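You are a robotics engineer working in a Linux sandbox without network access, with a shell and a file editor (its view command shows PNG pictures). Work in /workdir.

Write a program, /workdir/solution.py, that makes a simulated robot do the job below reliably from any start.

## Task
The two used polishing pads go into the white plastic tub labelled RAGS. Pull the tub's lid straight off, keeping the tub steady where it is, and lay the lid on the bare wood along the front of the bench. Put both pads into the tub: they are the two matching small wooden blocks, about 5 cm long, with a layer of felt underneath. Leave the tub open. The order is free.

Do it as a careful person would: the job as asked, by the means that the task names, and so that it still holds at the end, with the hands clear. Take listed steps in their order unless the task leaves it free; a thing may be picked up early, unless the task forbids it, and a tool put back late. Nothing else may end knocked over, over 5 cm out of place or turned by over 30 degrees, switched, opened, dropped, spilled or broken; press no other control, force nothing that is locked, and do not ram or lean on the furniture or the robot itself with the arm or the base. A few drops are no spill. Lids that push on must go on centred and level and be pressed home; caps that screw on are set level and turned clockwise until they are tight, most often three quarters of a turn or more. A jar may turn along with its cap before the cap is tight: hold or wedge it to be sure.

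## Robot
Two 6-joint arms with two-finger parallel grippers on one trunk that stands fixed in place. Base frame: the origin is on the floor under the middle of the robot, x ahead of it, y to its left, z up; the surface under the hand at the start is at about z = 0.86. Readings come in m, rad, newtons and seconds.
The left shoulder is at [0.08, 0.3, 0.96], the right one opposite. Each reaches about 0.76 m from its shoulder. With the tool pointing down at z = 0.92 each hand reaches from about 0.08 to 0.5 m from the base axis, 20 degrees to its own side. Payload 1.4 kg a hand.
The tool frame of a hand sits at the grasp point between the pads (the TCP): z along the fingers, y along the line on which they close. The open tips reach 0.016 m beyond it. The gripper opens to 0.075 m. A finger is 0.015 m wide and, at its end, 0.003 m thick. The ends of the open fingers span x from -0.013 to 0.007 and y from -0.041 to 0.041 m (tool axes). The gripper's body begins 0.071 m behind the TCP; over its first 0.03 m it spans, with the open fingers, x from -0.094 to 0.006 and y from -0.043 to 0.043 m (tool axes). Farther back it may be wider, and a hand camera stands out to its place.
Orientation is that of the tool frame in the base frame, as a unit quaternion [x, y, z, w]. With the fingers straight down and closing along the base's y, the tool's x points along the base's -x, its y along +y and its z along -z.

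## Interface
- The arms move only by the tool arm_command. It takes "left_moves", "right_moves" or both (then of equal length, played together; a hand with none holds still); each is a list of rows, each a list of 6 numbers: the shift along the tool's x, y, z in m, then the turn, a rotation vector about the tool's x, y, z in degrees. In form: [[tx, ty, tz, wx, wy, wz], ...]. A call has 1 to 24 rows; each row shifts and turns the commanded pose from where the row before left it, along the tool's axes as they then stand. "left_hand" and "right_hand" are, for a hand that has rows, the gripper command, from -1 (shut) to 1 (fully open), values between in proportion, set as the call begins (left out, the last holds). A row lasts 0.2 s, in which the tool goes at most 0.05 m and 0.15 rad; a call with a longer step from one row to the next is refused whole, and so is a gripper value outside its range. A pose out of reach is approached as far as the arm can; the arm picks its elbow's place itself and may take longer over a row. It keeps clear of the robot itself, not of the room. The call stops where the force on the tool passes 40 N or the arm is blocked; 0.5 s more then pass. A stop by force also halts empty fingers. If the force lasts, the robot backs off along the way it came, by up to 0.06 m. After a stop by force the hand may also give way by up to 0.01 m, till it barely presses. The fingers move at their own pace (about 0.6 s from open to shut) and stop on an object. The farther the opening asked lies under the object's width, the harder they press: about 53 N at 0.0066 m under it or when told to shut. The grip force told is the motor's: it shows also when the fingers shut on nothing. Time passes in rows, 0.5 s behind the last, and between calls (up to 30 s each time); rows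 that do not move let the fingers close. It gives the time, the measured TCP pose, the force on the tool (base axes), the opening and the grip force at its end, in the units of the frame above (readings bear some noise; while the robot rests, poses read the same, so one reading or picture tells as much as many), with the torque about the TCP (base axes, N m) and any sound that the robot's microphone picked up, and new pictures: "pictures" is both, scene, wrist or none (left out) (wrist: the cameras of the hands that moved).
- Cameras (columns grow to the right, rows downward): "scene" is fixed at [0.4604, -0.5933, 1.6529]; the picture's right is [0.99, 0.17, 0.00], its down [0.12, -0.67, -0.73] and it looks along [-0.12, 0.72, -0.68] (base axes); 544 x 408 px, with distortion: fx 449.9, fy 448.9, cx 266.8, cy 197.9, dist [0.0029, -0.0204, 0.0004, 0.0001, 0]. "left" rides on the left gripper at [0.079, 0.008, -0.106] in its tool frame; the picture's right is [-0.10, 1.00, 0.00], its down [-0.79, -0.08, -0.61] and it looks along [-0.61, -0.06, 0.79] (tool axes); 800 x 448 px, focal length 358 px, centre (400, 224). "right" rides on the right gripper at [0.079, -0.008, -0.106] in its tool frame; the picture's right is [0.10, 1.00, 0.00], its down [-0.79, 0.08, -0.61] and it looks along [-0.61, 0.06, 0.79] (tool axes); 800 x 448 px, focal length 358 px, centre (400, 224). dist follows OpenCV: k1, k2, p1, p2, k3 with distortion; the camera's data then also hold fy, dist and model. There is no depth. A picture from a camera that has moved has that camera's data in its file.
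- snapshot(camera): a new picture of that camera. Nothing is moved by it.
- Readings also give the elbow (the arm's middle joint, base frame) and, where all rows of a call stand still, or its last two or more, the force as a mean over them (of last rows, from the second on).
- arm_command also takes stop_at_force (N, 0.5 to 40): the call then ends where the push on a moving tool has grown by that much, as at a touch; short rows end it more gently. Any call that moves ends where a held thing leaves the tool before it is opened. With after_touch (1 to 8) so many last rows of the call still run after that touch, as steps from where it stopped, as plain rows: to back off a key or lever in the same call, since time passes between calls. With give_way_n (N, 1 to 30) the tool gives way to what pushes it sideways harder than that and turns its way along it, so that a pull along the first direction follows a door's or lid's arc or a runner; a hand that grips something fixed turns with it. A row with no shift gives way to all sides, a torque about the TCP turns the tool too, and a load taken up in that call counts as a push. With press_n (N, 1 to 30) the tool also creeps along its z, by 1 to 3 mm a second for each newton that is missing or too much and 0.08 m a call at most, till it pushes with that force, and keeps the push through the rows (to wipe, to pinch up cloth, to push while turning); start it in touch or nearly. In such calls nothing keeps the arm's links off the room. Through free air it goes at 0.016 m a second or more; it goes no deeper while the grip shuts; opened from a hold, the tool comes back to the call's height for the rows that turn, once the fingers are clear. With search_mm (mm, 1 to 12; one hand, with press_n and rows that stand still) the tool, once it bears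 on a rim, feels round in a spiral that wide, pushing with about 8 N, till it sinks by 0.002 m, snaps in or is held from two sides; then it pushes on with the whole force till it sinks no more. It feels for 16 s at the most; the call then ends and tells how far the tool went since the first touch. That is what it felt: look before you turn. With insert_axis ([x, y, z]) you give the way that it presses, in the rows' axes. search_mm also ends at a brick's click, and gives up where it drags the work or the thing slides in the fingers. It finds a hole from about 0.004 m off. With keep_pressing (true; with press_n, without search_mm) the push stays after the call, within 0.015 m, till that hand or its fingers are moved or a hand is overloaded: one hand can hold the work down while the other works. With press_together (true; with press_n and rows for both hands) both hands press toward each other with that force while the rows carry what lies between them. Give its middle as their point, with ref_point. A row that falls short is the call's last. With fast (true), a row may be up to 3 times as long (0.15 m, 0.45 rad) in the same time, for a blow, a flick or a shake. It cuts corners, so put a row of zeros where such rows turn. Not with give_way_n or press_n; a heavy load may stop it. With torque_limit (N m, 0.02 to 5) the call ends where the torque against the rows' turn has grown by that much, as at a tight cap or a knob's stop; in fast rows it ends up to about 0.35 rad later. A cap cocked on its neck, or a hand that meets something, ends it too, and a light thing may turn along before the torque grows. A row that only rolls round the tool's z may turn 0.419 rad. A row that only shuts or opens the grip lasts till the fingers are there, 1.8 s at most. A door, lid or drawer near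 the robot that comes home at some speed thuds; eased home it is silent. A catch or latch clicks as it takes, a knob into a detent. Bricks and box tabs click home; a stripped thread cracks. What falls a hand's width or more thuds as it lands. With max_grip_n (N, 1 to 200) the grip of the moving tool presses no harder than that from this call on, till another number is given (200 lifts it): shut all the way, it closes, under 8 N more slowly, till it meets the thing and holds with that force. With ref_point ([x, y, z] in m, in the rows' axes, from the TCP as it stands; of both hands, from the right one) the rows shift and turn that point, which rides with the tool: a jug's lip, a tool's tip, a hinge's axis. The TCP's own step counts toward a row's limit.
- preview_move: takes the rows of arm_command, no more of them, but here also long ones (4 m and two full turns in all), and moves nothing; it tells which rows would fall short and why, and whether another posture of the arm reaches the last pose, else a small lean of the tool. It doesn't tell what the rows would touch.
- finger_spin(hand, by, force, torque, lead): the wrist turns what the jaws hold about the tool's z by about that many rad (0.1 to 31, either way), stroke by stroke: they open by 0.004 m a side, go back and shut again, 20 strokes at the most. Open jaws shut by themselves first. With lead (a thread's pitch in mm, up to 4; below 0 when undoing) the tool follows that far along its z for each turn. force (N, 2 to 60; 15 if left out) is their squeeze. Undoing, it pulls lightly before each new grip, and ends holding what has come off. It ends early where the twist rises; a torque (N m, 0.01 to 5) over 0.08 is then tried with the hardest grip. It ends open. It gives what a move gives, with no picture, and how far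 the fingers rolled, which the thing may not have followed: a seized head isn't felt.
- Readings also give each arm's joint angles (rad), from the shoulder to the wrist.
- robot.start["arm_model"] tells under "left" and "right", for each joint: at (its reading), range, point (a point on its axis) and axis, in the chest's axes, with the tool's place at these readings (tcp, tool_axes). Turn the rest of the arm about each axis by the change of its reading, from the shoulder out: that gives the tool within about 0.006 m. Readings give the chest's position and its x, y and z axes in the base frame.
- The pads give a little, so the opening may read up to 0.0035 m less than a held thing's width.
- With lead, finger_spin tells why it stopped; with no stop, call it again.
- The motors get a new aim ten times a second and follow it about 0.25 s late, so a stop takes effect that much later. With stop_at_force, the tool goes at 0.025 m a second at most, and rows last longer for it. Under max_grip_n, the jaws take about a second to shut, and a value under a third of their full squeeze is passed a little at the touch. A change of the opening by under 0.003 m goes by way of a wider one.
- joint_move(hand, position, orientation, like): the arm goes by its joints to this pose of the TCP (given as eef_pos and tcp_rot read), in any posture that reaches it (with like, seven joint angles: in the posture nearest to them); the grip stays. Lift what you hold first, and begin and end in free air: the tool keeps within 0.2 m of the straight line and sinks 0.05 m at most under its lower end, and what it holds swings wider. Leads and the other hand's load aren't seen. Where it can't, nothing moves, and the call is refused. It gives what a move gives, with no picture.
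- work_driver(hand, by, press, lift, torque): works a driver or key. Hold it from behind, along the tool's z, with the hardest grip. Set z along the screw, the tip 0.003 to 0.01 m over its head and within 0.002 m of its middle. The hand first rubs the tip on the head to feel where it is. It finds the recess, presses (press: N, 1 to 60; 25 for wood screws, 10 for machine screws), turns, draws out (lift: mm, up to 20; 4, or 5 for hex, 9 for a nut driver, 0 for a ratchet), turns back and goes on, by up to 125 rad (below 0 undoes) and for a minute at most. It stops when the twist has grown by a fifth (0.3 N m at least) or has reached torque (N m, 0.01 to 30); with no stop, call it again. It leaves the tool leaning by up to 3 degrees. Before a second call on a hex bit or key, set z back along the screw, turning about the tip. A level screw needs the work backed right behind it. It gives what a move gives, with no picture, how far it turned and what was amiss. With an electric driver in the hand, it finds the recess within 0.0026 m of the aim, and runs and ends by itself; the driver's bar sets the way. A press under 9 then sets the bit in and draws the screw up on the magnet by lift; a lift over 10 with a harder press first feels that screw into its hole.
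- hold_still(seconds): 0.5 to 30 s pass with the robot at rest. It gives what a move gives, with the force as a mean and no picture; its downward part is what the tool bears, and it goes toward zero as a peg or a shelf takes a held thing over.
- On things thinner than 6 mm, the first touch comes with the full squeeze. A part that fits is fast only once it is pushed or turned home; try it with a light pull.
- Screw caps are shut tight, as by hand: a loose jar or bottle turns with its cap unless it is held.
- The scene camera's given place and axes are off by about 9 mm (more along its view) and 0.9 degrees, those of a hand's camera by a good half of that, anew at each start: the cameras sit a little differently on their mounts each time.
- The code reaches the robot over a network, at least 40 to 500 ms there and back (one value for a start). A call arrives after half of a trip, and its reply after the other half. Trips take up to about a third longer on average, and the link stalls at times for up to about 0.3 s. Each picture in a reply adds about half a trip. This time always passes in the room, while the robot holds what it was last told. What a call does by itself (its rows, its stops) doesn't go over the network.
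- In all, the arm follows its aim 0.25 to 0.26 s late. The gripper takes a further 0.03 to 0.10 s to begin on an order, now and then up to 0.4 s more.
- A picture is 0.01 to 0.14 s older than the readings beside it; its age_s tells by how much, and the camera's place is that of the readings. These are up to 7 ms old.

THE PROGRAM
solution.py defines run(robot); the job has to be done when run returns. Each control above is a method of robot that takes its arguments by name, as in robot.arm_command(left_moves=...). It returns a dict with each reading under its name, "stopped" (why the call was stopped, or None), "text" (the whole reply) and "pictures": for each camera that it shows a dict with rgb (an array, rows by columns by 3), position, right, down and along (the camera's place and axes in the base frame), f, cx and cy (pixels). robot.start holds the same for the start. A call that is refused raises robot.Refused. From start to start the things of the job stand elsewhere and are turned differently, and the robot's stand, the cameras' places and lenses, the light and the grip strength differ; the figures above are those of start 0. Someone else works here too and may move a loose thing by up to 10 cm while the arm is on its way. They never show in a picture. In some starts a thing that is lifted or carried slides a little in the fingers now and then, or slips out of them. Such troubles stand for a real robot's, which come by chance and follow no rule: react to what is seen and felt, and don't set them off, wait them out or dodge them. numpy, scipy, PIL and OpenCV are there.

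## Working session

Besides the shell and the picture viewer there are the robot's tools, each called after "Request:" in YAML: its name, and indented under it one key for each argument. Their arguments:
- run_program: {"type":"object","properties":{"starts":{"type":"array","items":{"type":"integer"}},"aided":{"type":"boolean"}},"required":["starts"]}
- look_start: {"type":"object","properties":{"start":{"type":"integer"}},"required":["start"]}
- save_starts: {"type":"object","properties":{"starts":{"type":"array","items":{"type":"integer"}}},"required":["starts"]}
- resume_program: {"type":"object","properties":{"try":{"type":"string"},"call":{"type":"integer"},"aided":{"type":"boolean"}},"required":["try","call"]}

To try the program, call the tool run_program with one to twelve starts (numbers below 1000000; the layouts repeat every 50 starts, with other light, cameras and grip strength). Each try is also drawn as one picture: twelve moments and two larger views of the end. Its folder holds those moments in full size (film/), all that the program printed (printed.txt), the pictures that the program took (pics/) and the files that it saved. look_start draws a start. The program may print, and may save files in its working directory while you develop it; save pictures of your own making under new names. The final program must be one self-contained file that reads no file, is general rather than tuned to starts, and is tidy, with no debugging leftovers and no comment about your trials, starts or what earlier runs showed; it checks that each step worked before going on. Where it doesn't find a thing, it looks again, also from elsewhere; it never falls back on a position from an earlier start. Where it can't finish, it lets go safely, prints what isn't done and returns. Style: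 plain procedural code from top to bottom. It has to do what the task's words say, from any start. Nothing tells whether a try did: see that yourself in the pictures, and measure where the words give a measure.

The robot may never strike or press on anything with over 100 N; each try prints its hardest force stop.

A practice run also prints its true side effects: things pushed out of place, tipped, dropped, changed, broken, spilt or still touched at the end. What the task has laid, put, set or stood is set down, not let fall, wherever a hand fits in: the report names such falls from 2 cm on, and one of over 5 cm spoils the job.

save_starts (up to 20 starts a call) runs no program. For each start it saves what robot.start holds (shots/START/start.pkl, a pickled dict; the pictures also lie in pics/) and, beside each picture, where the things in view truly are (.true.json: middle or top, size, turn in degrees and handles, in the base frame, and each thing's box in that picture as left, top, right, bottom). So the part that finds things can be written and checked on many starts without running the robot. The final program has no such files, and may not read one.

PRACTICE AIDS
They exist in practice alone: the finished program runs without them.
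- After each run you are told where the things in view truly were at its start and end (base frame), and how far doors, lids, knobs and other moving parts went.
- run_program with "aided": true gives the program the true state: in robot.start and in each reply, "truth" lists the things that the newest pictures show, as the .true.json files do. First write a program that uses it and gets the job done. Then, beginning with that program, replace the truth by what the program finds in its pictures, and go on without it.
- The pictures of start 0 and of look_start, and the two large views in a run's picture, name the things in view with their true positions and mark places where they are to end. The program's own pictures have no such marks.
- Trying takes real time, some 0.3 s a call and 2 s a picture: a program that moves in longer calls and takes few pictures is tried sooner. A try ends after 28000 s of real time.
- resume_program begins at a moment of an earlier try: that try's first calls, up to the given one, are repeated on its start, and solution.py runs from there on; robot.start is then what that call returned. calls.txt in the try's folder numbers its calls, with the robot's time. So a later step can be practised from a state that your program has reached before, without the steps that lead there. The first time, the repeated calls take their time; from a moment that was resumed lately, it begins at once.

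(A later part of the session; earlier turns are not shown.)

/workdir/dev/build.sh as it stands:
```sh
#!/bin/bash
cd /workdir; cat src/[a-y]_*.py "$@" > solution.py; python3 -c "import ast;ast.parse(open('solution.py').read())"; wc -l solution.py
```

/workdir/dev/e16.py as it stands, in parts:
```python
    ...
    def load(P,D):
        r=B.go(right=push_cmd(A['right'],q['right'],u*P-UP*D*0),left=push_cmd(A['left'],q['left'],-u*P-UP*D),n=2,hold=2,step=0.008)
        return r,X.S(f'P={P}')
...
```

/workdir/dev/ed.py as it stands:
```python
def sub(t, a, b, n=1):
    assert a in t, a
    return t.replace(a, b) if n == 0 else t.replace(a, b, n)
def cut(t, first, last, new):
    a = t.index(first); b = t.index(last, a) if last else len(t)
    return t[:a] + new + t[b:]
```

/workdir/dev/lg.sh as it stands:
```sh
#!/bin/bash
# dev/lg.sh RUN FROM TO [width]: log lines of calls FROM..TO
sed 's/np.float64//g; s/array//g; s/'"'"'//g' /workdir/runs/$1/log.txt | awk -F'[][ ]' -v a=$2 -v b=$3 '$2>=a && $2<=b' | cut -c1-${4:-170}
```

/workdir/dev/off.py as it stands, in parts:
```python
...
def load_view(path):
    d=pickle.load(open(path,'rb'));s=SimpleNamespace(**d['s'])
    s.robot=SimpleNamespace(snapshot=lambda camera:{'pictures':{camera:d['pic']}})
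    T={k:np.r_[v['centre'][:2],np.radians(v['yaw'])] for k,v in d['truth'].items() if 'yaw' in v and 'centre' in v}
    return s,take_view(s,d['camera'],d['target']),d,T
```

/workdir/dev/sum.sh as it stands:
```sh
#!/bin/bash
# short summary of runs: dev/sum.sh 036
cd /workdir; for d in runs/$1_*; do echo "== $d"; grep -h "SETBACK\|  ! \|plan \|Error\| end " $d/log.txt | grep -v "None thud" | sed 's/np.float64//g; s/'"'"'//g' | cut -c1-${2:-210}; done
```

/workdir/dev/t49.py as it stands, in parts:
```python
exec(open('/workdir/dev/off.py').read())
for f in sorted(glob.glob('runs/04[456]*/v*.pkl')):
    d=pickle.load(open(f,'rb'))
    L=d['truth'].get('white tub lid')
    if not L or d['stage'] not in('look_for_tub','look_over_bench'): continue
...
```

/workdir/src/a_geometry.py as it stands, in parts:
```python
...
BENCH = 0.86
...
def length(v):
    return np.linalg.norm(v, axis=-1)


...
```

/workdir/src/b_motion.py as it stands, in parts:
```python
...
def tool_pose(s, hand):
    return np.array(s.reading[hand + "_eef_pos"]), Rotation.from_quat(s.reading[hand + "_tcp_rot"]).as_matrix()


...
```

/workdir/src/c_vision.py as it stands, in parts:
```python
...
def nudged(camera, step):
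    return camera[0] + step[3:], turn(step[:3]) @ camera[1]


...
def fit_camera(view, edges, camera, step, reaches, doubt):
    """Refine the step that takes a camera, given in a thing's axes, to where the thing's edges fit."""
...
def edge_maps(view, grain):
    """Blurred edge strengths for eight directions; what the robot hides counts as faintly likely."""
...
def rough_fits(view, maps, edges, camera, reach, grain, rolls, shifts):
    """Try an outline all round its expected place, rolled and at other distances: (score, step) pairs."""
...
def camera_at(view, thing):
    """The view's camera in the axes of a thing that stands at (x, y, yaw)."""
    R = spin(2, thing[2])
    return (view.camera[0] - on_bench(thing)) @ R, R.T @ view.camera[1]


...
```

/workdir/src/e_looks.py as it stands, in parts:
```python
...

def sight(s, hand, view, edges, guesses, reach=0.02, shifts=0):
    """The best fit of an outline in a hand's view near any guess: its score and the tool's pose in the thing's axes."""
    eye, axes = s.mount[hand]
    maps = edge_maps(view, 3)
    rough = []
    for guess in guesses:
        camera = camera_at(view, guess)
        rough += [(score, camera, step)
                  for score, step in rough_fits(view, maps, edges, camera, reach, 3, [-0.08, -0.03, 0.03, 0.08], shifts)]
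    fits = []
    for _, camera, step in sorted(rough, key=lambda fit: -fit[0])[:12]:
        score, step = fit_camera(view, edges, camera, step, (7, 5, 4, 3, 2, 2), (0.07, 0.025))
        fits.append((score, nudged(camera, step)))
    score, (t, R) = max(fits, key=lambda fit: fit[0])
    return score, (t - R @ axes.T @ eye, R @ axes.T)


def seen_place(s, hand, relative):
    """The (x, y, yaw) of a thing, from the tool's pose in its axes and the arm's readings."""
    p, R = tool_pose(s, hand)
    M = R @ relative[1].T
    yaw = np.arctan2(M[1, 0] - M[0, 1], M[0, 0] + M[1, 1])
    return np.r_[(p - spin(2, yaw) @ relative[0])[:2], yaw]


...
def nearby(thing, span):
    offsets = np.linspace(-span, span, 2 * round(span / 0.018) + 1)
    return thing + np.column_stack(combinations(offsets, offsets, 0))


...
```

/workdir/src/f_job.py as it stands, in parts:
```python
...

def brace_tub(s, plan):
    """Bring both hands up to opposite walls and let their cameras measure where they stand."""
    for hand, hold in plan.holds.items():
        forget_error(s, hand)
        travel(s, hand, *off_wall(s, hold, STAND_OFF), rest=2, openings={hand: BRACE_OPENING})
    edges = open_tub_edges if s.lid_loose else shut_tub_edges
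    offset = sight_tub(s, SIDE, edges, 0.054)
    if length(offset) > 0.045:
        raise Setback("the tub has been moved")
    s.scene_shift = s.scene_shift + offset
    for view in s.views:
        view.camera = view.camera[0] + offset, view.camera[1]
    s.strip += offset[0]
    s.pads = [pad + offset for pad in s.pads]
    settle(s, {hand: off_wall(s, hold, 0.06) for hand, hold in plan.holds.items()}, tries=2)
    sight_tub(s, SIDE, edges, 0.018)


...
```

View /workdir/m.png

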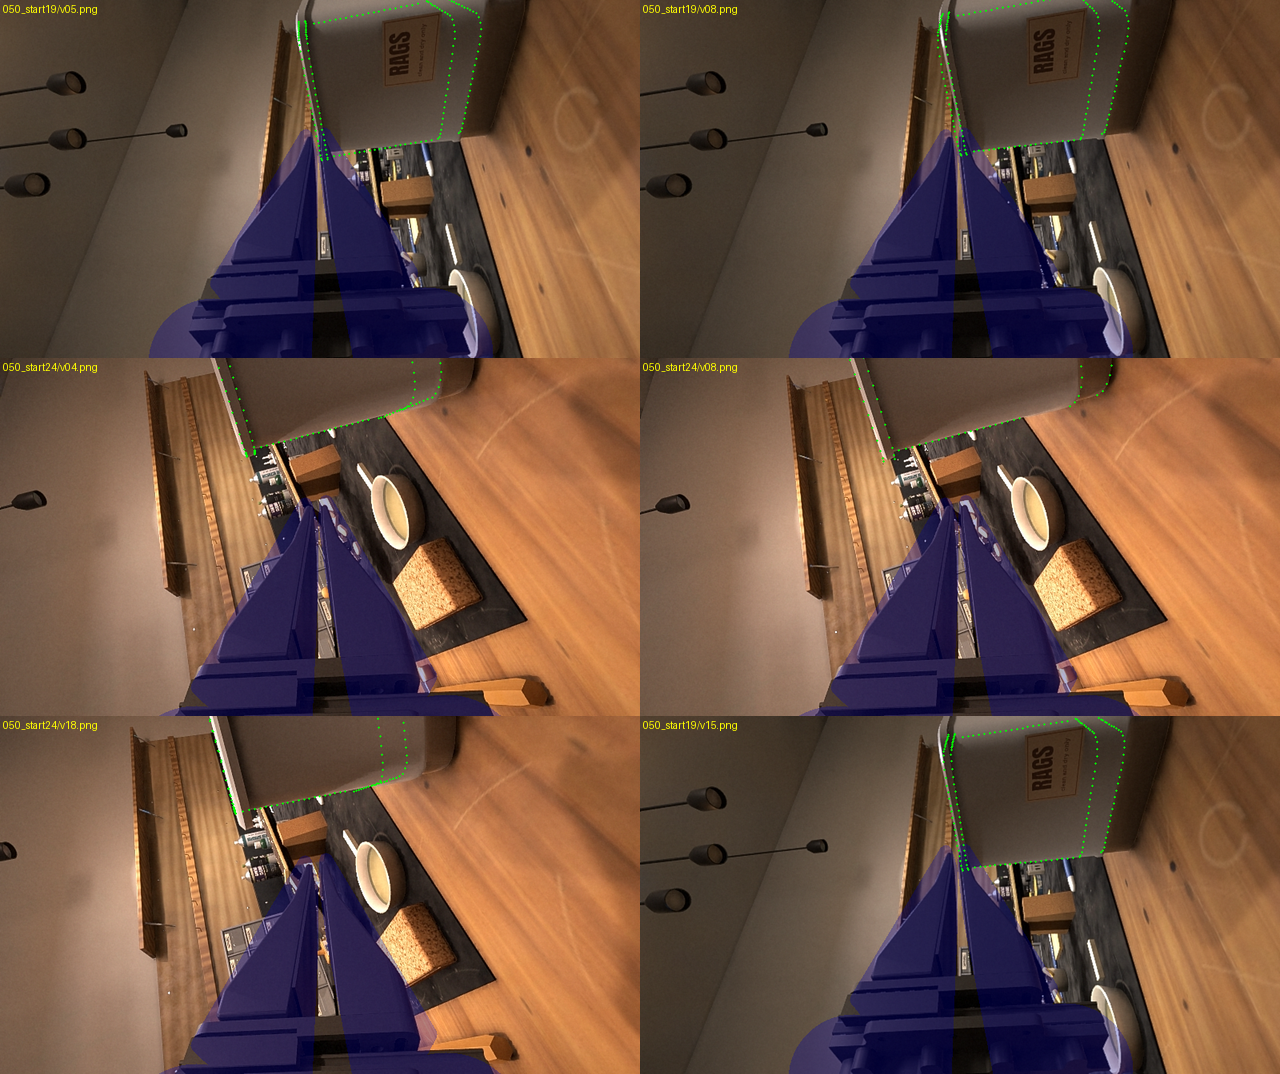

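```bash
cd /workdir; cat > dev/t50.py <<'E'
exec(open('/workdir/dev/off.py').read())
from multiprocessing import Pool
def work(f):
    d=pickle.load(open(f,'rb'))
    if d['stage']!='brace_tub' or d['camera']=='scene': return
    s,view,d,T=load_view(f); hand=d['camera']
    edges=open_tub_edges if s.lid_loose else shut_tub_edges
    eye,axes=s.mount[hand]; maps=edge_maps(view,3); out=[]
    for gi,guess in enumerate(nearby(s.tub,0.054)):
        camera=camera_at(view,guess)
        for k,(sc,step) in enumerate(sorted(rough_fits(view,maps,edges,camera,0.028,3,[-0.08,-0.03,0.03,0.08],0),key=lambda f:-f[0])[:4]):
            score,st=fit_camera(view,edges,camera,step,(7,5,4,3,2,2),(0.07,0.025))
            t,R=nudged(camera,st); rel=(t-R@axes.T@eye,R@axes.T); here=seen_place(s,hand,rel)
            out.append(np.r_[gi,k,sc,score,(here-T['white tub'])[:2]*1000,(here-s.tub)[:2]*1000,rel[0],rel[0][2]+BENCH-tool_pose(s,hand)[0][2]])
    return f,hand,np.array(out)
if __name__=='__main__':
    fs=sorted(glob.glob('runs/04[5-9]*/v*.pkl')+glob.glob('runs/050*/v*.pkl'))
    with Pool(2) as P: res=[r for r in P.map(work,fs,chunksize=4) if r]
    pickle.dump(res,open('/tmp/t50.pkl','wb')); print(len(res))
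E
time OMP_NUM_THREADS=1 python3 dev/t50.py
cat > dev/t51.py <<'E'
import pickle,numpy as np
np.set_printoptions(precision=2,suppress=True,linewidth=170)
res=pickle.load(open('/tmp/t50.pkl','rb'))
for f,hand,o in res:
    g=o[o[:,3].argmax()]
    def pick(idx): b=o[idx][o[idx][:,3].argmax()]; return b[3],np.linalg.norm(b[8:11]-g[8:11])*1000
    order=np.argsort(-o[:,2]); a=pick(order[:12]); b=pick(np.where(o[:,1]==0)[0]); c=pick(np.where(o[:,1]<2)[0])
    far=o[np.linalg.norm(o[:,8:11]-g[8:11],axis=1)>0.015]; rival=far[far[:,3].argmax()]
    if a[1]>4 or b[1]>4 or g[3]-rival[3]<0.06 or g[3]<0.45: print(f[5:-4],hand,f"gold {g[3]:.2f}",g[4:6].round(),f"dz {g[11]*1000:.0f} | top12 {a[0]:.2f} {a[1]:.0f} | each {b[0]:.2f} {b[1]:.0f} | two {c[0]:.2f} {c[1]:.0f} | rival {rival[3]:.2f}",rival[4:6].round())
E
python3 dev/t51.py
```

```text
96
045_start0/v12 left gold 0.58 [2. 1.] dz 1 | top12 0.58 0 | each 0.53 7 | two 0.58 0 | rival 0.39 [ 30. -12.]
045_start1/v04 left gold 0.52 [-21.   0.] dz -11 | top12 0.51 1 | each 0.51 1 | two 0.51 1 | rival 0.48 [ 29. -26.]
045_start1/v06 left gold 0.49 [-15.   2.] dz -8 | top12 0.45 5 | each 0.45 5 | two 0.45 5 | rival 0.41 [-13. -63.]
045_start1/v10 left gold 0.47 [-16.  -3.] dz -8 | top12 0.47 0 | each 0.46 4 | two 0.46 4 | rival 0.42 [  9. -40.]
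045_start1/v12 left gold 0.51 [-12.  -7.] dz -10 | top12 0.49 6 | each 0.49 7 | two 0.51 0 | rival 0.43 [  9. -34.]
045_start3/v05 right gold 0.51 [ 2. -1.] dz -0 | top12 0.48 15 | each 0.48 4 | two 0.51 1 | rival 0.48 [13. 10.]
045_start4/v04 left gold 0.61 [-7. -2.] dz -8 | top12 0.61 0 | each 0.52 9 | two 0.61 0 | rival 0.42 [-25.   7.]
045_start4/v05 right gold 0.62 [ 4. -2.] dz -9 | top12 0.62 1 | each 0.55 6 | two 0.62 1 | rival 0.46 [-3. 14.]
045_start7/v05 right gold 0.67 [0. 7.] dz -8 | top12 0.67 0 | each 0.55 7 | two 0.57 6 | rival 0.45 [ 5. -8.]
046_start5/v05 right gold 0.73 [-23.  -7.] dz -12 | top12 0.73 0 | each 0.54 12 | two 0.57 6 | rival 0.50 [-15.   7.]
049_start12/v04 left gold 0.53 [ 5. -2.] dz -6 | top12 0.53 0 | each 0.49 16 | two 0.53 0 | rival 0.49 [ 15. -13.]
049_start12/v06 left gold 0.49 [-1.  4.] dz -11 | top12 0.44 8 | each 0.44 8 | two 0.44 8 | rival 0.44 [ 25. -21.]
049_start13/v14 left gold 0.63 [-8. -4.] dz -3 | top12 0.63 2 | each 0.52 9 | two 0.53 9 | rival 0.50 [-23. -13.]
049_start13/v16 left gold 0.49 [-3. -1.] dz 4 | top12 0.47 7 | each 0.47 7 | two 0.47 7 | rival 0.42 [ 40. -18.]
049_start16/v05 right gold 0.56 [-9. -2.] dz -7 | top12 0.55 0 | each 0.49 5 | two 0.55 0 | rival 0.39 [ 8. 36.]
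050_start19/v05 left gold 0.56 [ 2. -3.] dz -0 | top12 0.33 40 | each 0.54 2 | two 0.56 0 | rival 0.44 [ 9. -9.]
050_start19/v08 left gold 0.55 [ 2. -3.] dz -0 | top12 0.33 40 | each 0.54 3 | two 0.54 3 | rival 0.37 [-14.   8.]
050_start19/v11 left gold 0.55 [ 2. -3.] dz -0 | top12 0.35 36 | each 0.54 2 | two 0.55 4 | rival 0.41 [-17.  10.]
050_start19/v15 left gold 0.56 [ 2. -4.] dz -1 | top12 0.34 39 | each 0.55 5 | two 0.56 0 | rival 0.40 [-29.  19.]
050_start21/v04 left gold 0.50 [-1. -1.] dz -6 | top12 0.47 6 | each 0.50 0 | two 0.50 0 | rival 0.40 [ 36. -38.]
050_start21/v05 right gold 0.55 [3. 9.] dz 3 | top12 0.52 0 | each 0.53 1 | two 0.53 1 | rival 0.49 [-4. -2.]
050_start21/v06 left gold 0.50 [ 2. -1.] dz -9 | top12 0.50 0 | each 0.48 9 | two 0.50 0 | rival 0.41 [ 15. -14.]
050_start21/v07 right gold 0.60 [-1.  1.] dz -0 | top12 0.53 6 | each 0.60 0 | two 0.60 0 | rival 0.46 [-15. -16.]
050_start22/v06 left gold 0.51 [-14.   8.] dz -9 | top12 0.44 52 | each 0.44 52 | two 0.51 0 | rival 0.46 [ 27. -13.]
050_start24/v04 left gold 0.60 [ 8. -4.] dz -0 | top12 0.48 37 | each 0.60 0 | two 0.60 0 | rival 0.49 [ 56. -58.]
050_start24/v05 right gold 0.45 [-8.  1.] dz -18 | top12 0.45 0 | each 0.45 3 | two 0.45 0 | rival 0.34 [-2. -2.]
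050_start24/v10 left gold 0.52 [ 4. -2.] dz 1 | top12 0.51 1 | each 0.51 3 | two 0.51 3 | rival 0.48 [ 56. -42.]
050_start24/v18 left gold 0.60 [2. 2.] dz -11 | top12 0.54 54 | each 0.59 3 | two 0.60 0 | rival 0.56 [-13.  20.]
050_start24/v25 left gold 0.61 [4. 1.] dz -10 | top12 0.59 6 | each 0.61 0 | two 0.61 0 | rival 0.59 [ 30. -29.]
050_start24/v27 left gold 0.60 [ 7. -5.] dz -4 | top12 0.60 0 | each 0.55 12 | two 0.55 12 | rival 0.55 [ 30. -22.]
050_start24/v28 right gold 0.50 [-8. -2.] dz -23 | top12 0.50 4 | each 0.50 4 | two 0.50 0 | rival 0.45 [-19.  -4.]
real	2m56.043s
user	5m26.877s
sys	0m1.492s
```

```bash
cd /workdir; cat > /tmp/e.py <<'E'
exec(open('/workdir/dev/ed.py').read())
t=open('src/e_looks.py').read()
t=cut(t,"def sight(s, hand","def seen_place",'''def sight(s, hand, view, edges, guesses, reach=0.02, shifts=0):
    """The likeliest fit of an outline in a hand's view: its score and the tool's pose in the thing's axes."""
    eye, axes = s.mount[hand]
    maps = edge_maps(view, 3)
    fits = []
    for guess in guesses:
        camera = camera_at(view, guess)
        rough = rough_fits(view, maps, edges, camera, reach, 3, [-0.08, -0.03, 0.03, 0.08], shifts)
        for _, step in sorted(rough, key=lambda fit: -fit[0])[:max(4, 12 // len(guesses))]:
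            score, step = fit_camera(view, edges, camera, step, (7, 5, 4, 3, 2, 2), (0.07, 0.025))
            fits.append((score, nudged(camera, step)))
    expected = camera_at(view, np.mean(guesses, 0))[0]
    score, (t, R) = max(fits, key=lambda fit: fit[0] - length(fit[1][0] - expected))
    return score, (t - R @ axes.T @ eye, R @ axes.T)


''')
open('src/e_looks.py','w').write(t)
E
python3 /tmp/e.py; dev/build.sh dev/z_log.py
```

```text
1609 solution.py
```

Request:
run_program:
  starts: [19]
  aided: true

```text
start 19: the program ran to its end; ended at 255 s after 120 calls; force stops 0; side effects: none; picture: runs/051_start19/film.png
truly, at the start (base frame, m): white tub middle [0.528, -0.015, 0.935], turned -163.0 degrees; bench front strip top [0.505, -0.65, 0.86], turned -90.0 degrees; felt oil pad middle [0.577, -0.125, 0.874], turned 85.0 degrees; felt wax pad middle [0.421, -0.131, 0.874], turned -103.0 degrees; guitar bridge middle [0.695, -0.215, 0.869], turned -10.0 degrees; first new fret middle [0.667, 0.465, 0.894], slid to 0.0 (shut 0.0, open 0.002); white tub lid middle [0.528, -0.015, 1.014], turned -163.0 degrees; steel screw dish middle [0.695, -0.115, 0.872], turned -90.0 degrees; green buffing compound bar middle [0.753, -0.268, 0.871], turned -84.0 degrees; practice fingerboard middle [0.745, 0.465, 0.875], turned -90.0 degrees
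truly, at the end (base frame, m): white tub middle [0.534, -0.019, 0.935], turned -159.0 degrees; bench front strip top [0.505, -0.65, 0.86], turned -90.0 degrees; felt oil pad middle [0.534, -0.027, 0.878], turned 19.0 degrees; felt wax pad middle [0.525, 0.007, 0.88], turned -162.0 degrees; white tub lid middle [0.495, 0.179, 0.863], turned -88.0 degrees
truly, parts that move: first new fret slides from 0 (shut) to 2 (open) mm: 0 at the start, 0 to 0 on the way, 0 at the end; low E tuning key turns from 0 (shut) to 360 (open) degrees: -0 at the start, -0 to -0 on the way, -0 at the end; A tuning key turns from 0 (shut) to 360 (open) degrees: -0 at the start, -0 to -0 on the way, -0 at the end; D tuning key turns from 0 (shut) to 360 (open) degrees: -0 at the start, -0 to -0 on the way, -0 at the end; pickup selector switch turns from -22 (shut) to 22 (open) degrees: -0 at the start, -0 to -0 on the way, -0 at the end; high E tuning key turns from 0 (shut) to 360 (open) degrees: 0 at the start, 0 to 0 on the way, 0 at the end; B tuning key turns from 0 (shut) to 360 (open) degrees: 0 at the start, 0 to 0 on the way, 0 at the end
Setback: the right camera does not show the pad where it was expected.
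```

```bash
cd /workdir; dev/sum.sh 051 190; grep -h " sight " runs/051_start19/log.txt | cut -c1-150
```

```text
== runs/051_start19
[9 t=18]   plan 0.23 left {left: (-74, skew, 5, pitch, -0.06, roll, -1, shift, 0.0, half, 0.047), right: (106, skew, -30, pitch, 0.1, roll, 1, shift, -0.0, half, 0.047)}
[26 t=60]    ! None pop
[72 t=145]   SETBACK in pick_pad the right camera does not show the pad where it was expected
[120 t=255] end ite tub:[0.534, -0.019, 0.935]y-159t0 tub lid:[0.495, 0.179, 0.863]y-88t0 oil pad:[0.534, -0.027, 0.878]y19t0 wax pad:[0.525, 0.007, 0.88]y-162t90
[7 t=13]   v03 sight right shut_tub_edges score 0.52 h 0.216 at [0.514 0.016 0.363] vs truth [-14.  31.] 4deg dz -2.1 tilt 5.3 (2.1s)
[9 t=18]   v04 sight right shut_tub_edges score 0.57 h 0.222 at [0.503 0.    0.36 ] vs truth [-25.  15.] 4deg dz 0.0 tilt 6.0 (2.1s)
[12 t=32]   v05 sight left shut_tub_edges score 0.56 h 0.139 at [ 0.53  -0.019  0.302] vs truth [ 2. -4.] 0deg dz -1.2 tilt 3.0 (3.0s)
[13 t=32]   v06 sight right shut_tub_edges score 0.61 h 0.128 at [ 0.512 -0.008  0.324] vs truth [-16.   7.] 2deg dz -6.2 tilt 10.6 (3.5s)
[15 t=42]   v07 sight left shut_tub_edges score 0.52 h 0.139 at [ 0.529 -0.019  0.272] vs truth [ 1. -4.] -1deg dz -2.4 tilt 3.3 (0.7s)
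[16 t=42]   v08 sight right shut_tub_edges score 0.63 h 0.130 at [ 0.511 -0.008  0.319] vs truth [-17.   7.] 1deg dz -7.0 tilt 10.7 (0.9s)
[41 t=79]   v09 sight left open_tub_edges score 0.67 h 0.176 at [ 0.537 -0.02   0.34 ] vs truth [ 3. -0.] -2deg dz -2.8 tilt 3.3 (0.8s)
[66 t=128]   v11 sight right open_tub_edges score 0.54 h 0.215 at [0.518 0.012 0.419] vs truth [-16.  32.] 3deg dz -12.0 tilt 4.2 (2.2s)
[68 t=134]   v12 sight right open_tub_edges score 0.57 h 0.218 at [0.513 0.    0.419] vs truth [-21.  20.] 3deg dz -15.3 tilt 5.9 (2.1s)
[70 t=141]   v13 sight right pad_edges score 0.41 h 0.082 at [ 0.422 -0.115  1.44 ] vs truth [ 1. 16.] 6deg dz -17.8 tilt 6.6 (0.3s)
[72 t=145]   v14 sight right pad_edges score 0.15 h 0.061 at [ 0.439 -0.102  1.426] vs truth [-12.  99.] 10deg dz -16.6 tilt 6.2 (0.3s)
[77 t=155]   v16 sight right open_tub_edges score 0.55 h 0.222 at [0.517 0.014 0.419] vs truth [-17.  34.] 3deg dz -11.1 tilt 4.2 (2.2s)
[79 t=162]   v17 sight right pad_edges score 0.35 h 0.094 at [ 0.588 -0.103  1.588] vs truth [11. 22.] 6deg dz -2.3 tilt 4.3 (0.3s)
[81 t=166]   v18 sight right pad_edges score 0.38 h 0.047 at [ 0.582 -0.113  1.57 ] vs truth [ 5. 12.] 5deg dz -9.8 tilt 7.2 (0.3s)
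[88 t=179]   v19 sight right open_tub_edges score 0.56 h 0.215 at [ 0.518 -0.002  0.425] vs truth [-16.  18.] 3deg dz -12.4 tilt 4.5 (1.9s)
[98 t=202]   v21 sight right open_tub_edges score 0.54 h 0.220 at [0.518 0.012 0.425] vs truth [-16.  32.] 3deg dz -11.3 tilt 4.6 (2.2s)
[100 t=210]   v22 sight right pad_edges score 0.42 h 0.098 at [ 0.461 -0.184  1.379] vs truth [10. 17.] 7deg dz -0.6 tilt 3.5 (0.3s)
[102 t=213]   v23 sight right pad_edges score 0.45 h 0.065 at [ 0.459 -0.192  1.366] vs truth [8. 9.] 6deg dz -7.7 tilt 4.2 (0.3s)
[109 t=226]   v24 sight right open_tub_edges score 0.58 h 0.215 at [ 0.518 -0.003  0.425] vs truth [-16.  17.] 3deg dz -12.2 tilt 4.3 (1.9s)
[119 t=249]   v26 sight right open_tub_edges score 0.56 h 0.216 at [0.523 0.018 0.408] vs truth [-11.  37.] 2deg dz -15.0 tilt 3.9 (2.1s)
```

Request:
run_program:
  starts: [25,26,27,28,29]
  aided: true

```text
start 25: the program ran to its end; ended at 234 s after 112 calls; force stops 0; side effects: none; picture: runs/052_start25/film.png
truly, at the start (base frame, m): white tub middle [0.484, 0.003, 0.935], turned 99.0 degrees; bench front strip top [0.455, -0.7, 0.86], turned -90.0 degrees; felt oil pad middle [0.447, -0.129, 0.874], turned 134.0 degrees; felt wax pad middle [0.531, -0.267, 0.874], turned 53.0 degrees; guitar bridge middle [0.645, -0.265, 0.869], turned -10.0 degrees; first new fret middle [0.617, 0.415, 0.894], slid to 0.0 (shut 0.0, open 0.002); sanding block middle [0.665, 0.22, 0.878], turned -2.0 degrees; steel screw dish middle [0.645, -0.165, 0.872], turned -90.0 degrees; second new fret middle [0.651, 0.415, 0.894], slid to 0.0 (shut 0.0, open 0.002); oil dish middle [0.645, 0.13, 0.874], turned -90.0 degrees; green buffing compound bar middle [0.703, -0.318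, 0.871], turned -84.0 degrees; third new fret middle [0.683, 0.415, 0.894], slid to 0.0 (shut 0.0, open 0.002); practice fingerboard middle [0.695, 0.415, 0.875], turned -90.0 degrees; white tub lid middle [0.484, 0.003, 1.014], turned 99.0 degrees; old toothbrush middle [0.715, -0.17, 0.871], turned -88.0 degrees; fret hammer middle [0.725, 0.325, 0.87], turned 0.0 degrees
truly, at the end (base frame, m): white tub middle [0.486, 0.001, 0.935], turned 99.0 degrees; bench front strip top [0.455, -0.7, 0.86], turned -90.0 degrees; felt oil pad middle [0.479, -0.039, 0.89], turned -132.0 degrees; white tub lid middle [0.456, 0.215, 0.863], turned 89.0 degrees; first new fret middle [0.617, 0.415, 0.894], slid to 0.0 (shut 0.0, open 0.002); second new fret middle [0.651, 0.415, 0.894], slid to 0.0 (shut 0.0, open 0.002)
truly, parts that move: first new fret slides from 0 (shut) to 2 (open) mm: 0 at the start, 0 to 0 on the way, 0 at the end; second new fret slides from 0 (shut) to 2 (open) mm: 0 at the start, 0 to 0 on the way, 0 at the end; third new fret slides from 0 (shut) to 2 (open) mm: 0 at the start, 0 to 0 on the way, 0 at the end; D tuning key turns from 0 (shut) to 360 (open) degrees: -0 at the start, -0 to -0 on the way, -0 at the end; A tuning key turns from 0 (shut) to 360 (open) degrees: -0 at the start, -0 to -0 on the way, -0 at the end; low E tuning key turns from 0 (shut) to 360 (open) degrees: -0 at the start, -0 to -0 on the way, -0 at the end; G tuning key turns from 0 (shut) to 360 (open) degrees: 0 at the start, 0 to 0 on the way, 0 at the end; pickup selector switch turns from -22 (shut) to 22 (open) degrees: -0 at the start, -0 to -0 on the way, -0 at the end

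start 26: the program ran to its end; ended at 210 s after 110 calls; force stops 0; side effects: none; picture: runs/052_start26/film.png
truly, at the start (base frame, m): white tub middle [0.507, 0.127, 0.935], turned -62.0 degrees; felt oil pad middle [0.569, -0.152, 0.874], turned 164.0 degrees; felt wax pad middle [0.433, -0.142, 0.874], turned -105.0 degrees; white tub lid middle [0.507, 0.127, 1.014], turned -62.0 degrees; oil dish middle [0.695, 0.28, 0.874], turned -90.0 degrees; sanding block middle [0.715, 0.37, 0.878], turned -2.0 degrees; guitar bridge middle [0.695, -0.115, 0.869], turned -10.0 degrees; bone nut blank middle [0.735, 0.195, 0.866], turned -82.0 degrees; second new fret middle [0.701, 0.565, 0.894], slid to 0.0 (shut 0.0, open 0.002); D tuning key middle [0.799, 0.265, 0.905], turned to -0.0 degrees (shut 0.0, open 360.0); steel screw dish middle [0.695, -0.015, 0.872], turned -90.0 degrees; A tuning key middle [0.799, 0.23, 0.914], turned to -0.0 degrees (shut 0.0, open 360.0); low E tuning key middle [0.799, 0.195, 0.922], turned to -0.0 degrees (shut 0.0, open 360.0); third new fret middle [0.733, 0.565, 0.894], slid to 0.0 (shut 0.0, open 0.002); practice fingerboard middle [0.745, 0.565, 0.875], turned -90.0 degrees; fret hammer middle [0.775, 0.475, 0.87], turned 0.0 degrees
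truly, at the end (base frame, m): white tub middle [0.489, 0.114, 0.935], turned -73.0 degrees; bench front strip top [0.505, -0.55, 0.86], turned -90.0 degrees; white tub lid middle [0.516, -0.31, 0.863], turned -95.0 degrees
truly, parts that move: second new fret slides from 0 (shut) to 2 (open) mm: 0 at the start, 0 to 0 on the way, 0 at the end; D tuning key turns from 0 (shut) to 360 (open) degrees: -0 at the start, -0 to -0 on the way, -0 at the end; A tuning key turns from 0 (shut) to 360 (open) degrees: -0 at the start, -0 to -0 on the way, -0 at the end; low E tuning key turns from 0 (shut) to 360 (open) degrees: -0 at the start, -0 to -0 on the way, -0 at the end; third new fret slides from 0 (shut) to 2 (open) mm: 0 at the start, 0 to 0 on the way, 0 at the end; high E tuning key turns from 0 (shut) to 360 (open) degrees: 0 at the start, 0 to 0 on the way, 0 at the end; B tuning key turns from 0 (shut) to 360 (open) degrees: 0 at the start, 0 to 0 on the way, 0 at the end; pickup selector switch turns from -22 (shut) to 22 (open) degrees: -0 at the start, -0 to -0 on the way, -0 at the end

start 27: the program ran to its end; ended at 230 s after 123 calls; force stops 0; side effects: none; picture: runs/052_start27/film.png
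truly, at the start (base frame, m): white tub middle [0.564, 0.064, 0.935], turned -101.0 degrees; felt oil pad middle [0.523, -0.092, 0.874], turned 165.0 degrees; felt wax pad middle [0.591, -0.125, 0.874], turned 82.0 degrees; white tub lid middle [0.564, 0.064, 1.014], turned -101.0 degrees; guitar bridge middle [0.695, -0.165, 0.869], turned -10.0 degrees; steel screw dish middle [0.695, -0.065, 0.872], turned -90.0 degrees; practice fingerboard middle [0.745, 0.515, 0.875], turned -90.0 degrees
truly, at the end (base frame, m): white tub middle [0.568, 0.063, 0.935], turned -103.0 degrees; bench front strip top [0.505, -0.6, 0.86], turned -90.0 degrees; felt oil pad middle [0.568, 0.034, 0.878], turned 97.0 degrees; felt wax pad middle [0.585, 0.078, 0.893], turned -179.0 degrees; white tub lid middle [0.515, 0.299, 0.863], turned -145.0 degrees
truly, parts that move: pickup selector switch turns from -22 (shut) to 22 (open) degrees: -0 at the start, -0 to -0 on the way, -0 at the end; low E tuning key turns from 0 (shut) to 360 (open) degrees: -0 at the start, -0 to -0 on the way, -0 at the end; A tuning key turns from 0 (shut) to 360 (open) degrees: -0 at the start, -0 to -0 on the way, -0 at the end; B tuning key turns from 0 (shut) to 360 (open) degrees: 0 at the start, 0 to 0 on the way, 0 at the end; high E tuning key turns from 0 (shut) to 360 (open) degrees: 0 at the start, 0 to 0 on the way, 0 at the end; D tuning key turns from 0 (shut) to 360 (open) degrees: -0 at the start, -0 to -0 on the way, -0 at the end; third new fret slides from 0 (shut) to 2 (open) mm: 0 at the start, 0 to 0 on the way, 0 at the end; bass thumbwheel turns from 0 (shut) to 360 (open) degrees: 0 at the start, 0 to 0 on the way, 0 at the end

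start 28: the program ran to its end; ended at 227 s after 122 calls; force stops 0; side effects: none; picture: runs/052_start28/film.png
truly, at the start (base frame, m): white tub middle [0.526, 0.101, 0.935], turned 10.0 degrees; felt oil pad middle [0.516, -0.067, 0.874], turned 119.0 degrees; felt wax pad middle [0.413, -0.082, 0.874], turned 34.0 degrees; white tub lid middle [0.526, 0.101, 1.014], turned 10.0 degrees; guitar bridge middle [0.695, -0.215, 0.869], turned -10.0 degrees; sanding block middle [0.715, 0.27, 0.878], turned -2.0 degrees; oil dish middle [0.695, 0.18, 0.874], turned -90.0 degrees; steel screw dish middle [0.695, -0.115, 0.872], turned -90.0 degrees; green buffing compound bar middle [0.753, -0.268, 0.871], turned -84.0 degrees; pickup selector switch middle [0.75, -0.384, 0.967], turned to -0.0 degrees (shut -22.0, open 22.0); practice fingerboard middle [0.745, 0.465, 0.875], turned -90.0 degrees; bone nut blank middle [0.735, 0.095, 0.866], turned -82.0 degrees; fret hammer middle [0.775, 0.375, 0.87], turned 0.0 degrees; old toothbrush middle [0.765, -0.12, 0.871], turned -88.0 degrees; D tuning key middle [0.799, 0.165, 0.905], turned to -0.0 degrees (shut 0.0, open 360.0); A tuning key middle [0.799, 0.13, 0.914], turned to -0.0 degrees (shut 0.0, open 360.0)
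truly, at the end (base frame, m): white tub middle [0.532, 0.105, 0.935], turned 10.0 degrees; bench front strip top [0.505, -0.65, 0.86], turned -90.0 degrees; felt oil pad middle [0.507, 0.113, 0.88], turned -135.0 degrees; white tub lid middle [0.516, -0.24, 0.863], turned -77.0 degrees
truly, parts that move: pickup selector switch turns from -22 (shut) to 22 (open) degrees: -0 at the start, -0 to -0 on the way, -0 at the end; D tuning key turns from 0 (shut) to 360 (open) degrees: -0 at the start, -0 to -0 on the way, -0 at the end; A tuning key turns from 0 (shut) to 360 (open) degrees: -0 at the start, -0 to -0 on the way, -0 at the end; first new fret slides from 0 (shut) to 2 (open) mm: 0 at the start, 0 to 0 on the way, 0 at the end; low E tuning key turns from 0 (shut) to 360 (open) degrees: -0 at the start, -0 to -0 on the way, -0 at the end; second new fret slides from 0 (shut) to 2 (open) mm: 0 at the start, 0 to 0 on the way, 0 at the end
Setback: the right camera does not show the pad where it was expected.

start 29: the program ran to its end; ended at 487 s after 221 calls; force stops 0; side effects: none; picture: runs/052_start29/film.png
truly, at the start (base frame, m): white tub middle [0.513, 0.145, 0.935], turned 93.0 degrees; felt oil pad middle [0.406, -0.235, 0.874], turned 159.0 degrees; felt wax pad middle [0.443, -0.111, 0.874], turned -76.0 degrees; white tub lid middle [0.513, 0.145, 1.014], turned 93.0 degrees; practice fingerboard middle [0.695, 0.465, 0.875], turned -90.0 degrees; guitar bridge middle [0.645, -0.215, 0.869], turned -10.0 degrees; pickup screw middle [0.638, -0.115, 0.869], turned -77.0 degrees; steel screw dish middle [0.645, -0.115, 0.872], turned -90.0 degrees; pickup screw middle [0.649, -0.118, 0.869], turned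 -109.0 degrees; green buffing compound bar middle [0.703, -0.268, 0.871], turned -84.0 degrees
truly, at the end (base frame, m): white tub middle [0.522, 0.147, 0.935], turned 91.0 degrees; bench front strip top [0.455, -0.65, 0.86], turned -90.0 degrees; felt wax pad middle [0.516, 0.123, 0.89], turned 147.0 degrees; white tub lid middle [0.449, 0.364, 0.863], turned 33.0 degrees; second new fret middle [0.651, 0.465, 0.894], slid to 0.0 (shut 0.0, open 0.002)
truly, parts that move: first new fret slides from 0 (shut) to 2 (open) mm: 0 at the start, 0 to 0 on the way, 0 at the end; second new fret slides from 0 (shut) to 2 (open) mm: 0 at the start, 0 to 0 on the way, 0 at the end; low E tuning key turns from 0 (shut) to 360 (open) degrees: -0 at the start, -0 to -0 on the way, -0 at the end; A tuning key turns from 0 (shut) to 360 (open) degrees: -0 at the start, -0 to -0 on the way, -0 at the end; D tuning key turns from 0 (shut) to 360 (open) degrees: -0 at the start, -0 to -0 on the way, -0 at the end; third new fret slides from 0 (shut) to 2 (open) mm: 0 at the start, 0 to 0 on the way, 0 at the end; pickup selector switch turns from -22 (shut) to 22 (open) degrees: -0 at the start, -0 to -0 on the way, -0 at the end; high E tuning key turns from 0 (shut) to 360 (open) degrees: 0 at the start, 0 to 0 on the way, 0 at the end
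Setback: the lid has slipped out of the right hand.
Setback: stopped in row 1 (right hand): the held thing left the tool; the commanded pose is now the measured one.
Setback: the right hand did not get hold of the lid.
Setback: the cameras disagree on where the tub stands.
```

```bash
cd /workdir; dev/sum.sh 052 190 | grep -v "None pop"
```

```text
== runs/052_start25
[7 t=13]   plan 1.68 left {left: (-81, skew, 10, pitch, -0.06, roll, -1, shift, 0.006, half, 0.064), right: (99, skew, -30, pitch, -0.0, roll, 1, shift, -0.006, half, 0.064)}
[112 t=234] end ite tub:[0.486, 0.001, 0.935]y99t0 tub lid:[0.456, 0.215, 0.863]y89t0 oil pad:[0.479, -0.039, 0.89]y-132t90 wax pad:[0.488, 0.004, 0.878]y40t0
== runs/052_start26
[7 t=12]   plan 2.05 right {right: (28, skew, 0, pitch, -0.06, roll, -1, shift, -0.014, half, 0.047), left: (-152, skew, 65, pitch, 0.3, roll, -1, shift, 0.014, half, 0.047)}
[110 t=210] end ite tub:[0.489, 0.114, 0.935]y-73t0 tub lid:[0.516, -0.31, 0.863]y-95t0 oil pad:[0.512, 0.104, 0.88]y-84t90 wax pad:[0.469, 0.1, 0.89]y-6t90
== runs/052_start27
[9 t=16]   plan 0.09 right {right: (78, skew, 0, pitch, -0.06, roll, 1, shift, 0.0, half, 0.064), left: (-102, skew, 36, pitch, -0.0, roll, -1, shift, -0.0, half, 0.064)}
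[123 t=230] end ite tub:[0.568, 0.063, 0.935]y-103t0 tub lid:[0.515, 0.299, 0.863]y-145t0 oil pad:[0.568, 0.034, 0.878]y97t0 wax pad:[0.585, 0.078, 0.893]y-179t55
== runs/052_start28
[7 t=12]   plan 0.44 right {right: (101, skew, -10, pitch, -0.06, roll, -1, shift, 0.0, half, 0.047), left: (-79, skew, 24, pitch, -0.0, roll, -1, shift, -0.0, half, 0.047)}
[70 t=120]   SETBACK in pick_pad the right camera does not show the pad where it was expected
[122 t=227] end ite tub:[0.532, 0.105, 0.935]y10t0 tub lid:[0.516, -0.24, 0.863]y-77t0 oil pad:[0.507, 0.113, 0.88]y-135t90 wax pad:[0.542, 0.103, 0.878]y67t0
== runs/052_start29
[7 t=12]   plan 0.17 right {right: (93, skew, -5, pitch, -0.06, roll, 1, shift, 0.0, half, 0.064), left: (-87, skew, 36, pitch, -0.0, roll, -1, shift, -0.0, half, 0.064)}
[37 t=68]   SETBACK in lift_lid the lid has slipped out of the right hand
[39 t=69]    ! stopped in row 1 (right hand): the held thing left the tool; the commanded pose is now the measured one None
[39 t=69]   SETBACK in look_for_tub stopped in row 1 (right hand): the held thing left the tool; the commanded pose is now the measured one
[78 t=160]   SETBACK in pinch_lid the right hand did not get hold of the lid
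[98 t=214]   SETBACK in brace_tub the cameras disagree on where the tub stands
[221 t=487] end ite tub:[0.522, 0.147, 0.935]y91t0 tub lid:[0.449, 0.364, 0.863]y33t0 oil pad:[0.519, 0.167, 0.878]y-6t0 wax pad:[0.516, 0.123, 0.89]y147t90
```

```bash
cd /workdir; dev/lg.sh 052_start26 8 62 200 | grep -v "pads\|search\|grasp\|release" | sed 's/oil pad.* w / w /; s/ite tub/tub/'; echo; dev/lg.sh 052_start29 26 165 190 | grep "after\|SETBACK\|!\|grip\|sight.*open\|v0[0-9] sight" | sed 's/oil pad.* w / w /; s/ite tub/tub/'
```

```text
[11 t=26]   v04 sight left shut_tub_edges score 0.52 h 0.122 at [0.517 0.13  2.048] vs truth [10.  4.] 0deg dz -15.2 tilt 8.0 (3.0s)
[12 t=26]   v05 sight right shut_tub_edges score 0.53 h 0.103 at [0.504 0.129 2.023] vs truth [-3.  3.] -1deg dz -13.3 tilt 2.2 (2.5s)
[14 t=37]   settle 2 {right: ([-1.,  2., -2.]), left: ([  0.,  -0., -41.])}
[15 t=37]   v06 sight left shut_tub_edges score 0.52 h 0.089 at [0.527 0.122 2.086] vs truth [20.  5.] 3deg dz -19.7 tilt 8.5 (0.7s)
[16 t=37]   v07 sight right shut_tub_edges score 0.50 h 0.137 at [0.501 0.12  2.005] vs truth [-6.  3.] -1deg dz -12.4 tilt 2.3 (0.5s)
[17 t=37]   after brace_tub tub:[0.507, 0.117, 0.935]y-64t0 tub lid:[0.507, 0.117, 1.014]y-64t0  w [0.0044, 0.0034]
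[17 t=37] loosen_lid
[20 t=44]   settle 3 {right: ([-1., -0., -0.]), left: ([-13.,  -1., -56.])}
[21 t=47]   settle 1 {right: ([-0., -0., -0.]), left: ([-1.,  1., -1.])}
[22 t=49]   press {left: ([-5.7, -5.3, -2.3]), right: ([0.8, 1.1, 0.6])} {left: ([1., 2., 1.]), right: ([-2., -1.,  0.])}
[23 t=51]   press {left: ([-5.6, -7. , -5.4]), right: ([0.8, 3. , 0.3])} {left: ([6., 2., 1.]), right: ([-5., -2., -1.])}
[24 t=52]   grip right 0.011 -> 0.0112 0.0 true tcp [0.461 0.092 1.001]
[25 t=53]    ! None pop
[25 t=53]   grip right 0.015 -> 0.0151 0.1 true tcp [0.461 0.092 1.   ]
[26 t=54]   grip right 0.022 -> 0.0218 0.0 true tcp [0.461 0.093 1.001]
[27 t=57]   press {left: ([-3.8, -4.9, -5.9]), right: ([0.1, 2.8, 3.2])} {left: ([-9., -4., -2.]), right: ([ 0.,  1., -1.])}
[28 t=58]   press {left: ([-1.5, -3.3,  1.6]), right: ([-0.1,  2.2,  1.6])} {left: ([-2., -1.,  0.]), right: ([1., 2., 0.])}
[29 t=58]   after loosen_lid tub:[0.514, 0.114, 0.935]y-71t0 tub lid:[0.513, 0.117, 1.016]y-74t3  w [0.0044, 0.0221]
[30 t=60]   grip right 0.004 -> 0.0039 0.0 true tcp [0.458 0.09  1.   ]
[31 t=61] pinch_lid
[34 t=65]   settle 2 {right: ([ 1.,  0., -2.])}
[36 t=68]   settle 2 {right: ([-1.,  1., -1.])}
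[37 t=69]   grip right 0 -> 0.0057 57.8 true tcp [0.461 0.091 1.017]
[38 t=69]   after pinch_lid tub:[0.516, 0.115, 0.935]y-71t0 tub lid:[0.515, 0.118, 1.016]y-74t0  w [0.0044, 0.0057]
[38 t=69] lift_lid right 0.025
[39 t=71]   settle 1 {right: ([ 0.,  0., -7.])}
[40 t=71]   v08 sight right open_tub_edges score 0.45 h 0.173 at [0.508 0.114 1.897] vs truth [-8. -1.] -0deg dz -14.6 tilt 3.0 (1.0s)
[41 t=71]   after lift_lid tub:[0.516, 0.115, 0.935]y-71t0 tub lid:[0.515, 0.118, 1.033]y-74t1  w [0.0044, 0.0057]
[41 t=71] draw_lid
[44 t=77]   settle 2 {right: ([-0.,  0.,  0.])}
[45 t=79]   grip right 0.026 -> 0.0257 0.0 true tcp [0.442 0.082 1.018]
[46 t=79]   after draw_lid tub:[0.516, 0.115, 0.935]y-71t0 tub lid:[0.496, 0.107, 1.014]y-74t0  w [0.0044, 0.0257]
[46 t=79] pinch_lid
[48 t=81]   settle 1 {right: ([-1., -1.,  0.])}
[49 t=83]   grip right 0 -> 0.006 58.0 true tcp [0.456 0.087 1.014]
[50 t=83]   after pinch_lid tub:[0.516, 0.115, 0.935]y-71t0 tub lid:[0.496, 0.107, 1.014]y-74t0  w [0.0044, 0.006]
[50 t=83] lift_lid right 0.04
[52 t=87]   settle 2 {right: ([-0., -1.,  1.])}
[53 t=87]   after lift_lid tub:[0.516, 0.115, 0.935]y-71t0 tub lid:[0.497, 0.106, 1.053]y-74t0  w [0.0044, 0.006]
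[53 t=87] lay_lid
[55 t=92]   lay at [ 0.51 -0.3   0.  ] strip 0.51
[57 t=100]   settle 1 {right: ([ 1., -2.,  3.])}
[58 t=102]   grip right 0.026 -> 0.026 0.5 true tcp [ 0.477 -0.314  0.908]
[62 t=107]   after lay_lid tub:[0.486, 0.11, 0.935]y-72t0 tub lid:[0.516, -0.31, 0.863]y-95t0  w [0.0044, 0.026]
[62 t=107] look_for_tub

[28 t=55]   after loosen_lid tub:[0.515, 0.147, 0.935]y91t0 tub lid:[0.515, 0.147, 1.017]y91t3  w [0.0036, 0.022]
[29 t=57]   grip right 0.004 -> 0.0043 0.1 true tcp [0.529 0.063 1.001]
[35 t=65]   grip right 0 -> 0.0058 58.9 true tcp [0.529 0.065 1.014]
[36 t=65]   after pinch_lid tub:[0.517, 0.149, 0.935]y92t0 tub lid:[0.517, 0.149, 1.019]y92t4  w [0.0036, 0.0058]
[37 t=68]   SETBACK in lift_lid the lid has slipped out of the right hand
[38 t=68]   after lift_lid tub:[0.517, 0.148, 0.935]y92t0 tub lid:[0.515, 0.184, 1.014]y93t0  w [0.004, 0.0]
[39 t=69]    ! stopped in row 1 (right hand): the held thing left the tool; the commanded pose is now the measured one None
[39 t=69]   SETBACK in look_for_tub stopped in row 1 (right hand): the held thing left the tool; the commanded pose is now the measured one
[47 t=88]   v09 sight right shut_tub_edges score 0.45 h 0.202 at [0.512 0.154 1.606] vs truth [-5.  6.] 0deg dz -10.1 tilt 3.1 (1.9s)
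[58 t=124]   v13 sight left open_tub_edges score 0.58 h 0.123 at [0.519 0.141 1.623] vs truth [ 2. -7.] 1deg dz 1.2 tilt 4.8 (3.3s)
[59 t=124]   v14 sight right open_tub_edges score 0.58 h 0.145 at [0.523 0.153 1.611] vs truth [6. 5.] 0deg dz 0.4 tilt 0.5 (3.6s)
[62 t=136]   v15 sight left open_tub_edges score 0.51 h 0.127 at [0.52  0.145 1.607] vs truth [ 3. -3.] 0deg dz -1.0 tilt 3.9 (0.9s)
[63 t=136]   v16 sight right open_tub_edges score 0.52 h 0.142 at [0.525 0.153 1.608] vs truth [8. 5.] 0deg dz 1.6 tilt 0.7 (0.8s)
[64 t=136]   after brace_tub tub:[0.517, 0.148, 0.935]y92t0 tub lid:[0.516, 0.183, 1.014]y93t0  w [0.004, 0.004]
[71 t=149]   after push_lid_back tub:[0.517, 0.148, 0.935]y92t0 tub lid:[0.538, 0.16, 1.014]y83t0  w [0.004, 0.00
[77 t=158]   grip right 0 -> 0.0 45.3 true tcp [0.529 0.069 1.012]
[78 t=160]   grip right 0.026 -> 0.0259 0.1 true tcp [0.529 0.068 1.012]
[78 t=160]   SETBACK in pinch_lid the right hand did not get hold of the lid
[79 t=160]   after pinch_lid tub:[0.518, 0.152, 0.935]y92t0 tub lid:[0.539, 0.164, 1.014]y82t0  w [0.004, 0.0259]
[97 t=214]   v22 sight left open_tub_edges score 0.44 h 0.129 at [0.591 0.116 1.478] vs truth [ 73. -36.] -7deg dz -3.3 tilt 11.0 (3.6s)
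[98 t=214]   v23 sight right open_tub_edges score 0.54 h 0.128 at [0.524 0.155 1.592] vs truth [6. 3.] -1deg dz -2.1 tilt 1.1 (3.4s)
[98 t=214]   SETBACK in brace_tub the cameras disagree on where the tub stands
[99 t=214]   after brace_tub tub:[0.518, 0.152, 0.935]y92t0 tub lid:[0.539, 0.164, 1.014]y82t0  w [0.004, 0.004]
[115 t=274]   v29 sight left open_tub_edges score 0.44 h 0.132 at [0.522 0.145 1.548] vs truth [ 4. -7.] -3deg dz -1.8 tilt 4.4 (3.4s)
[116 t=274]   v30 sight right open_tub_edges score 0.54 h 0.129 at [0.524 0.155 1.593] vs truth [6. 3.] -1deg dz -2.1 tilt 1.0 (3.7s)
[119 t=286]   v31 sight left open_tub_edges score 0.52 h 0.130 at [0.52  0.147 1.592] vs truth [ 2. -5.] -1deg dz -1.2 tilt 4.1 (0.8s)
[120 t=286]   v32 sight right open_tub_edges score 0.52 h 0.141 at [0.526 0.151 1.594] vs truth [ 8. -1.] -1deg dz 0.1 tilt 1.2 (0.8s)
[121 t=286]   after brace_tub tub:[0.518, 0.152, 0.935]y92t0 tub lid:[0.539, 0.164, 1.014]y82t0  w [0.004, 0.004]
[129 t=300]   after push_lid_back tub:[0.521, 0.142, 0.935]y90t0 tub lid:[0.552, 0.14, 1.014]y74t0  w [0.004, 0.0
[136 t=310]   grip right 0 -> 0.0058 58.9 true tcp [0.513 0.074 1.018]
[137 t=310]   after pinch_lid tub:[0.522, 0.146, 0.935]y91t0 tub lid:[0.551, 0.147, 1.017]y76t1  w [0.004, 0.0058
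[139 t=312]   v33 sight right open_tub_edges score 0.51 h 0.180 at [0.526 0.149 1.607] vs truth [4. 3.] 1deg dz -1.5 tilt 1.1 (0.9s)
[140 t=312]   after lift_lid tub:[0.522, 0.146, 0.935]y91t0 tub lid:[0.549, 0.149, 1.04]y76t2  w [0.004, 0.0058]
[144 t=321]   grip right 0.026 -> 0.0256 0.1 true tcp [0.515 0.053 1.018]
[145 t=321]   after draw_lid tub:[0.522, 0.146, 0.935]y92t0 tub lid:[0.551, 0.128, 1.014]y76t0  w [0.004, 0.0256]
[148 t=325]   grip right 0 -> 0.0061 58.9 true tcp [0.513 0.066 1.014]
[149 t=325]   after pinch_lid tub:[0.522, 0.146, 0.935]y92t0 tub lid:[0.551, 0.128, 1.014]y76t1  w [0.004, 0.0061
[151 t=328]   after lift_lid tub:[0.522, 0.146, 0.935]y92t0 tub lid:[0.553, 0.128, 1.051]y76t1  w [0.004, 0.0061]
[157 t=346]   grip right 0.026 -> 0.0259 0.4 true tcp [0.396 0.345 0.929]
[161 t=352]   after lay_lid tub:[0.522, 0.146, 0.935]y92t0 tub lid:[0.449, 0.364, 0.863]y33t0  w [0.004, 0.0259]
```

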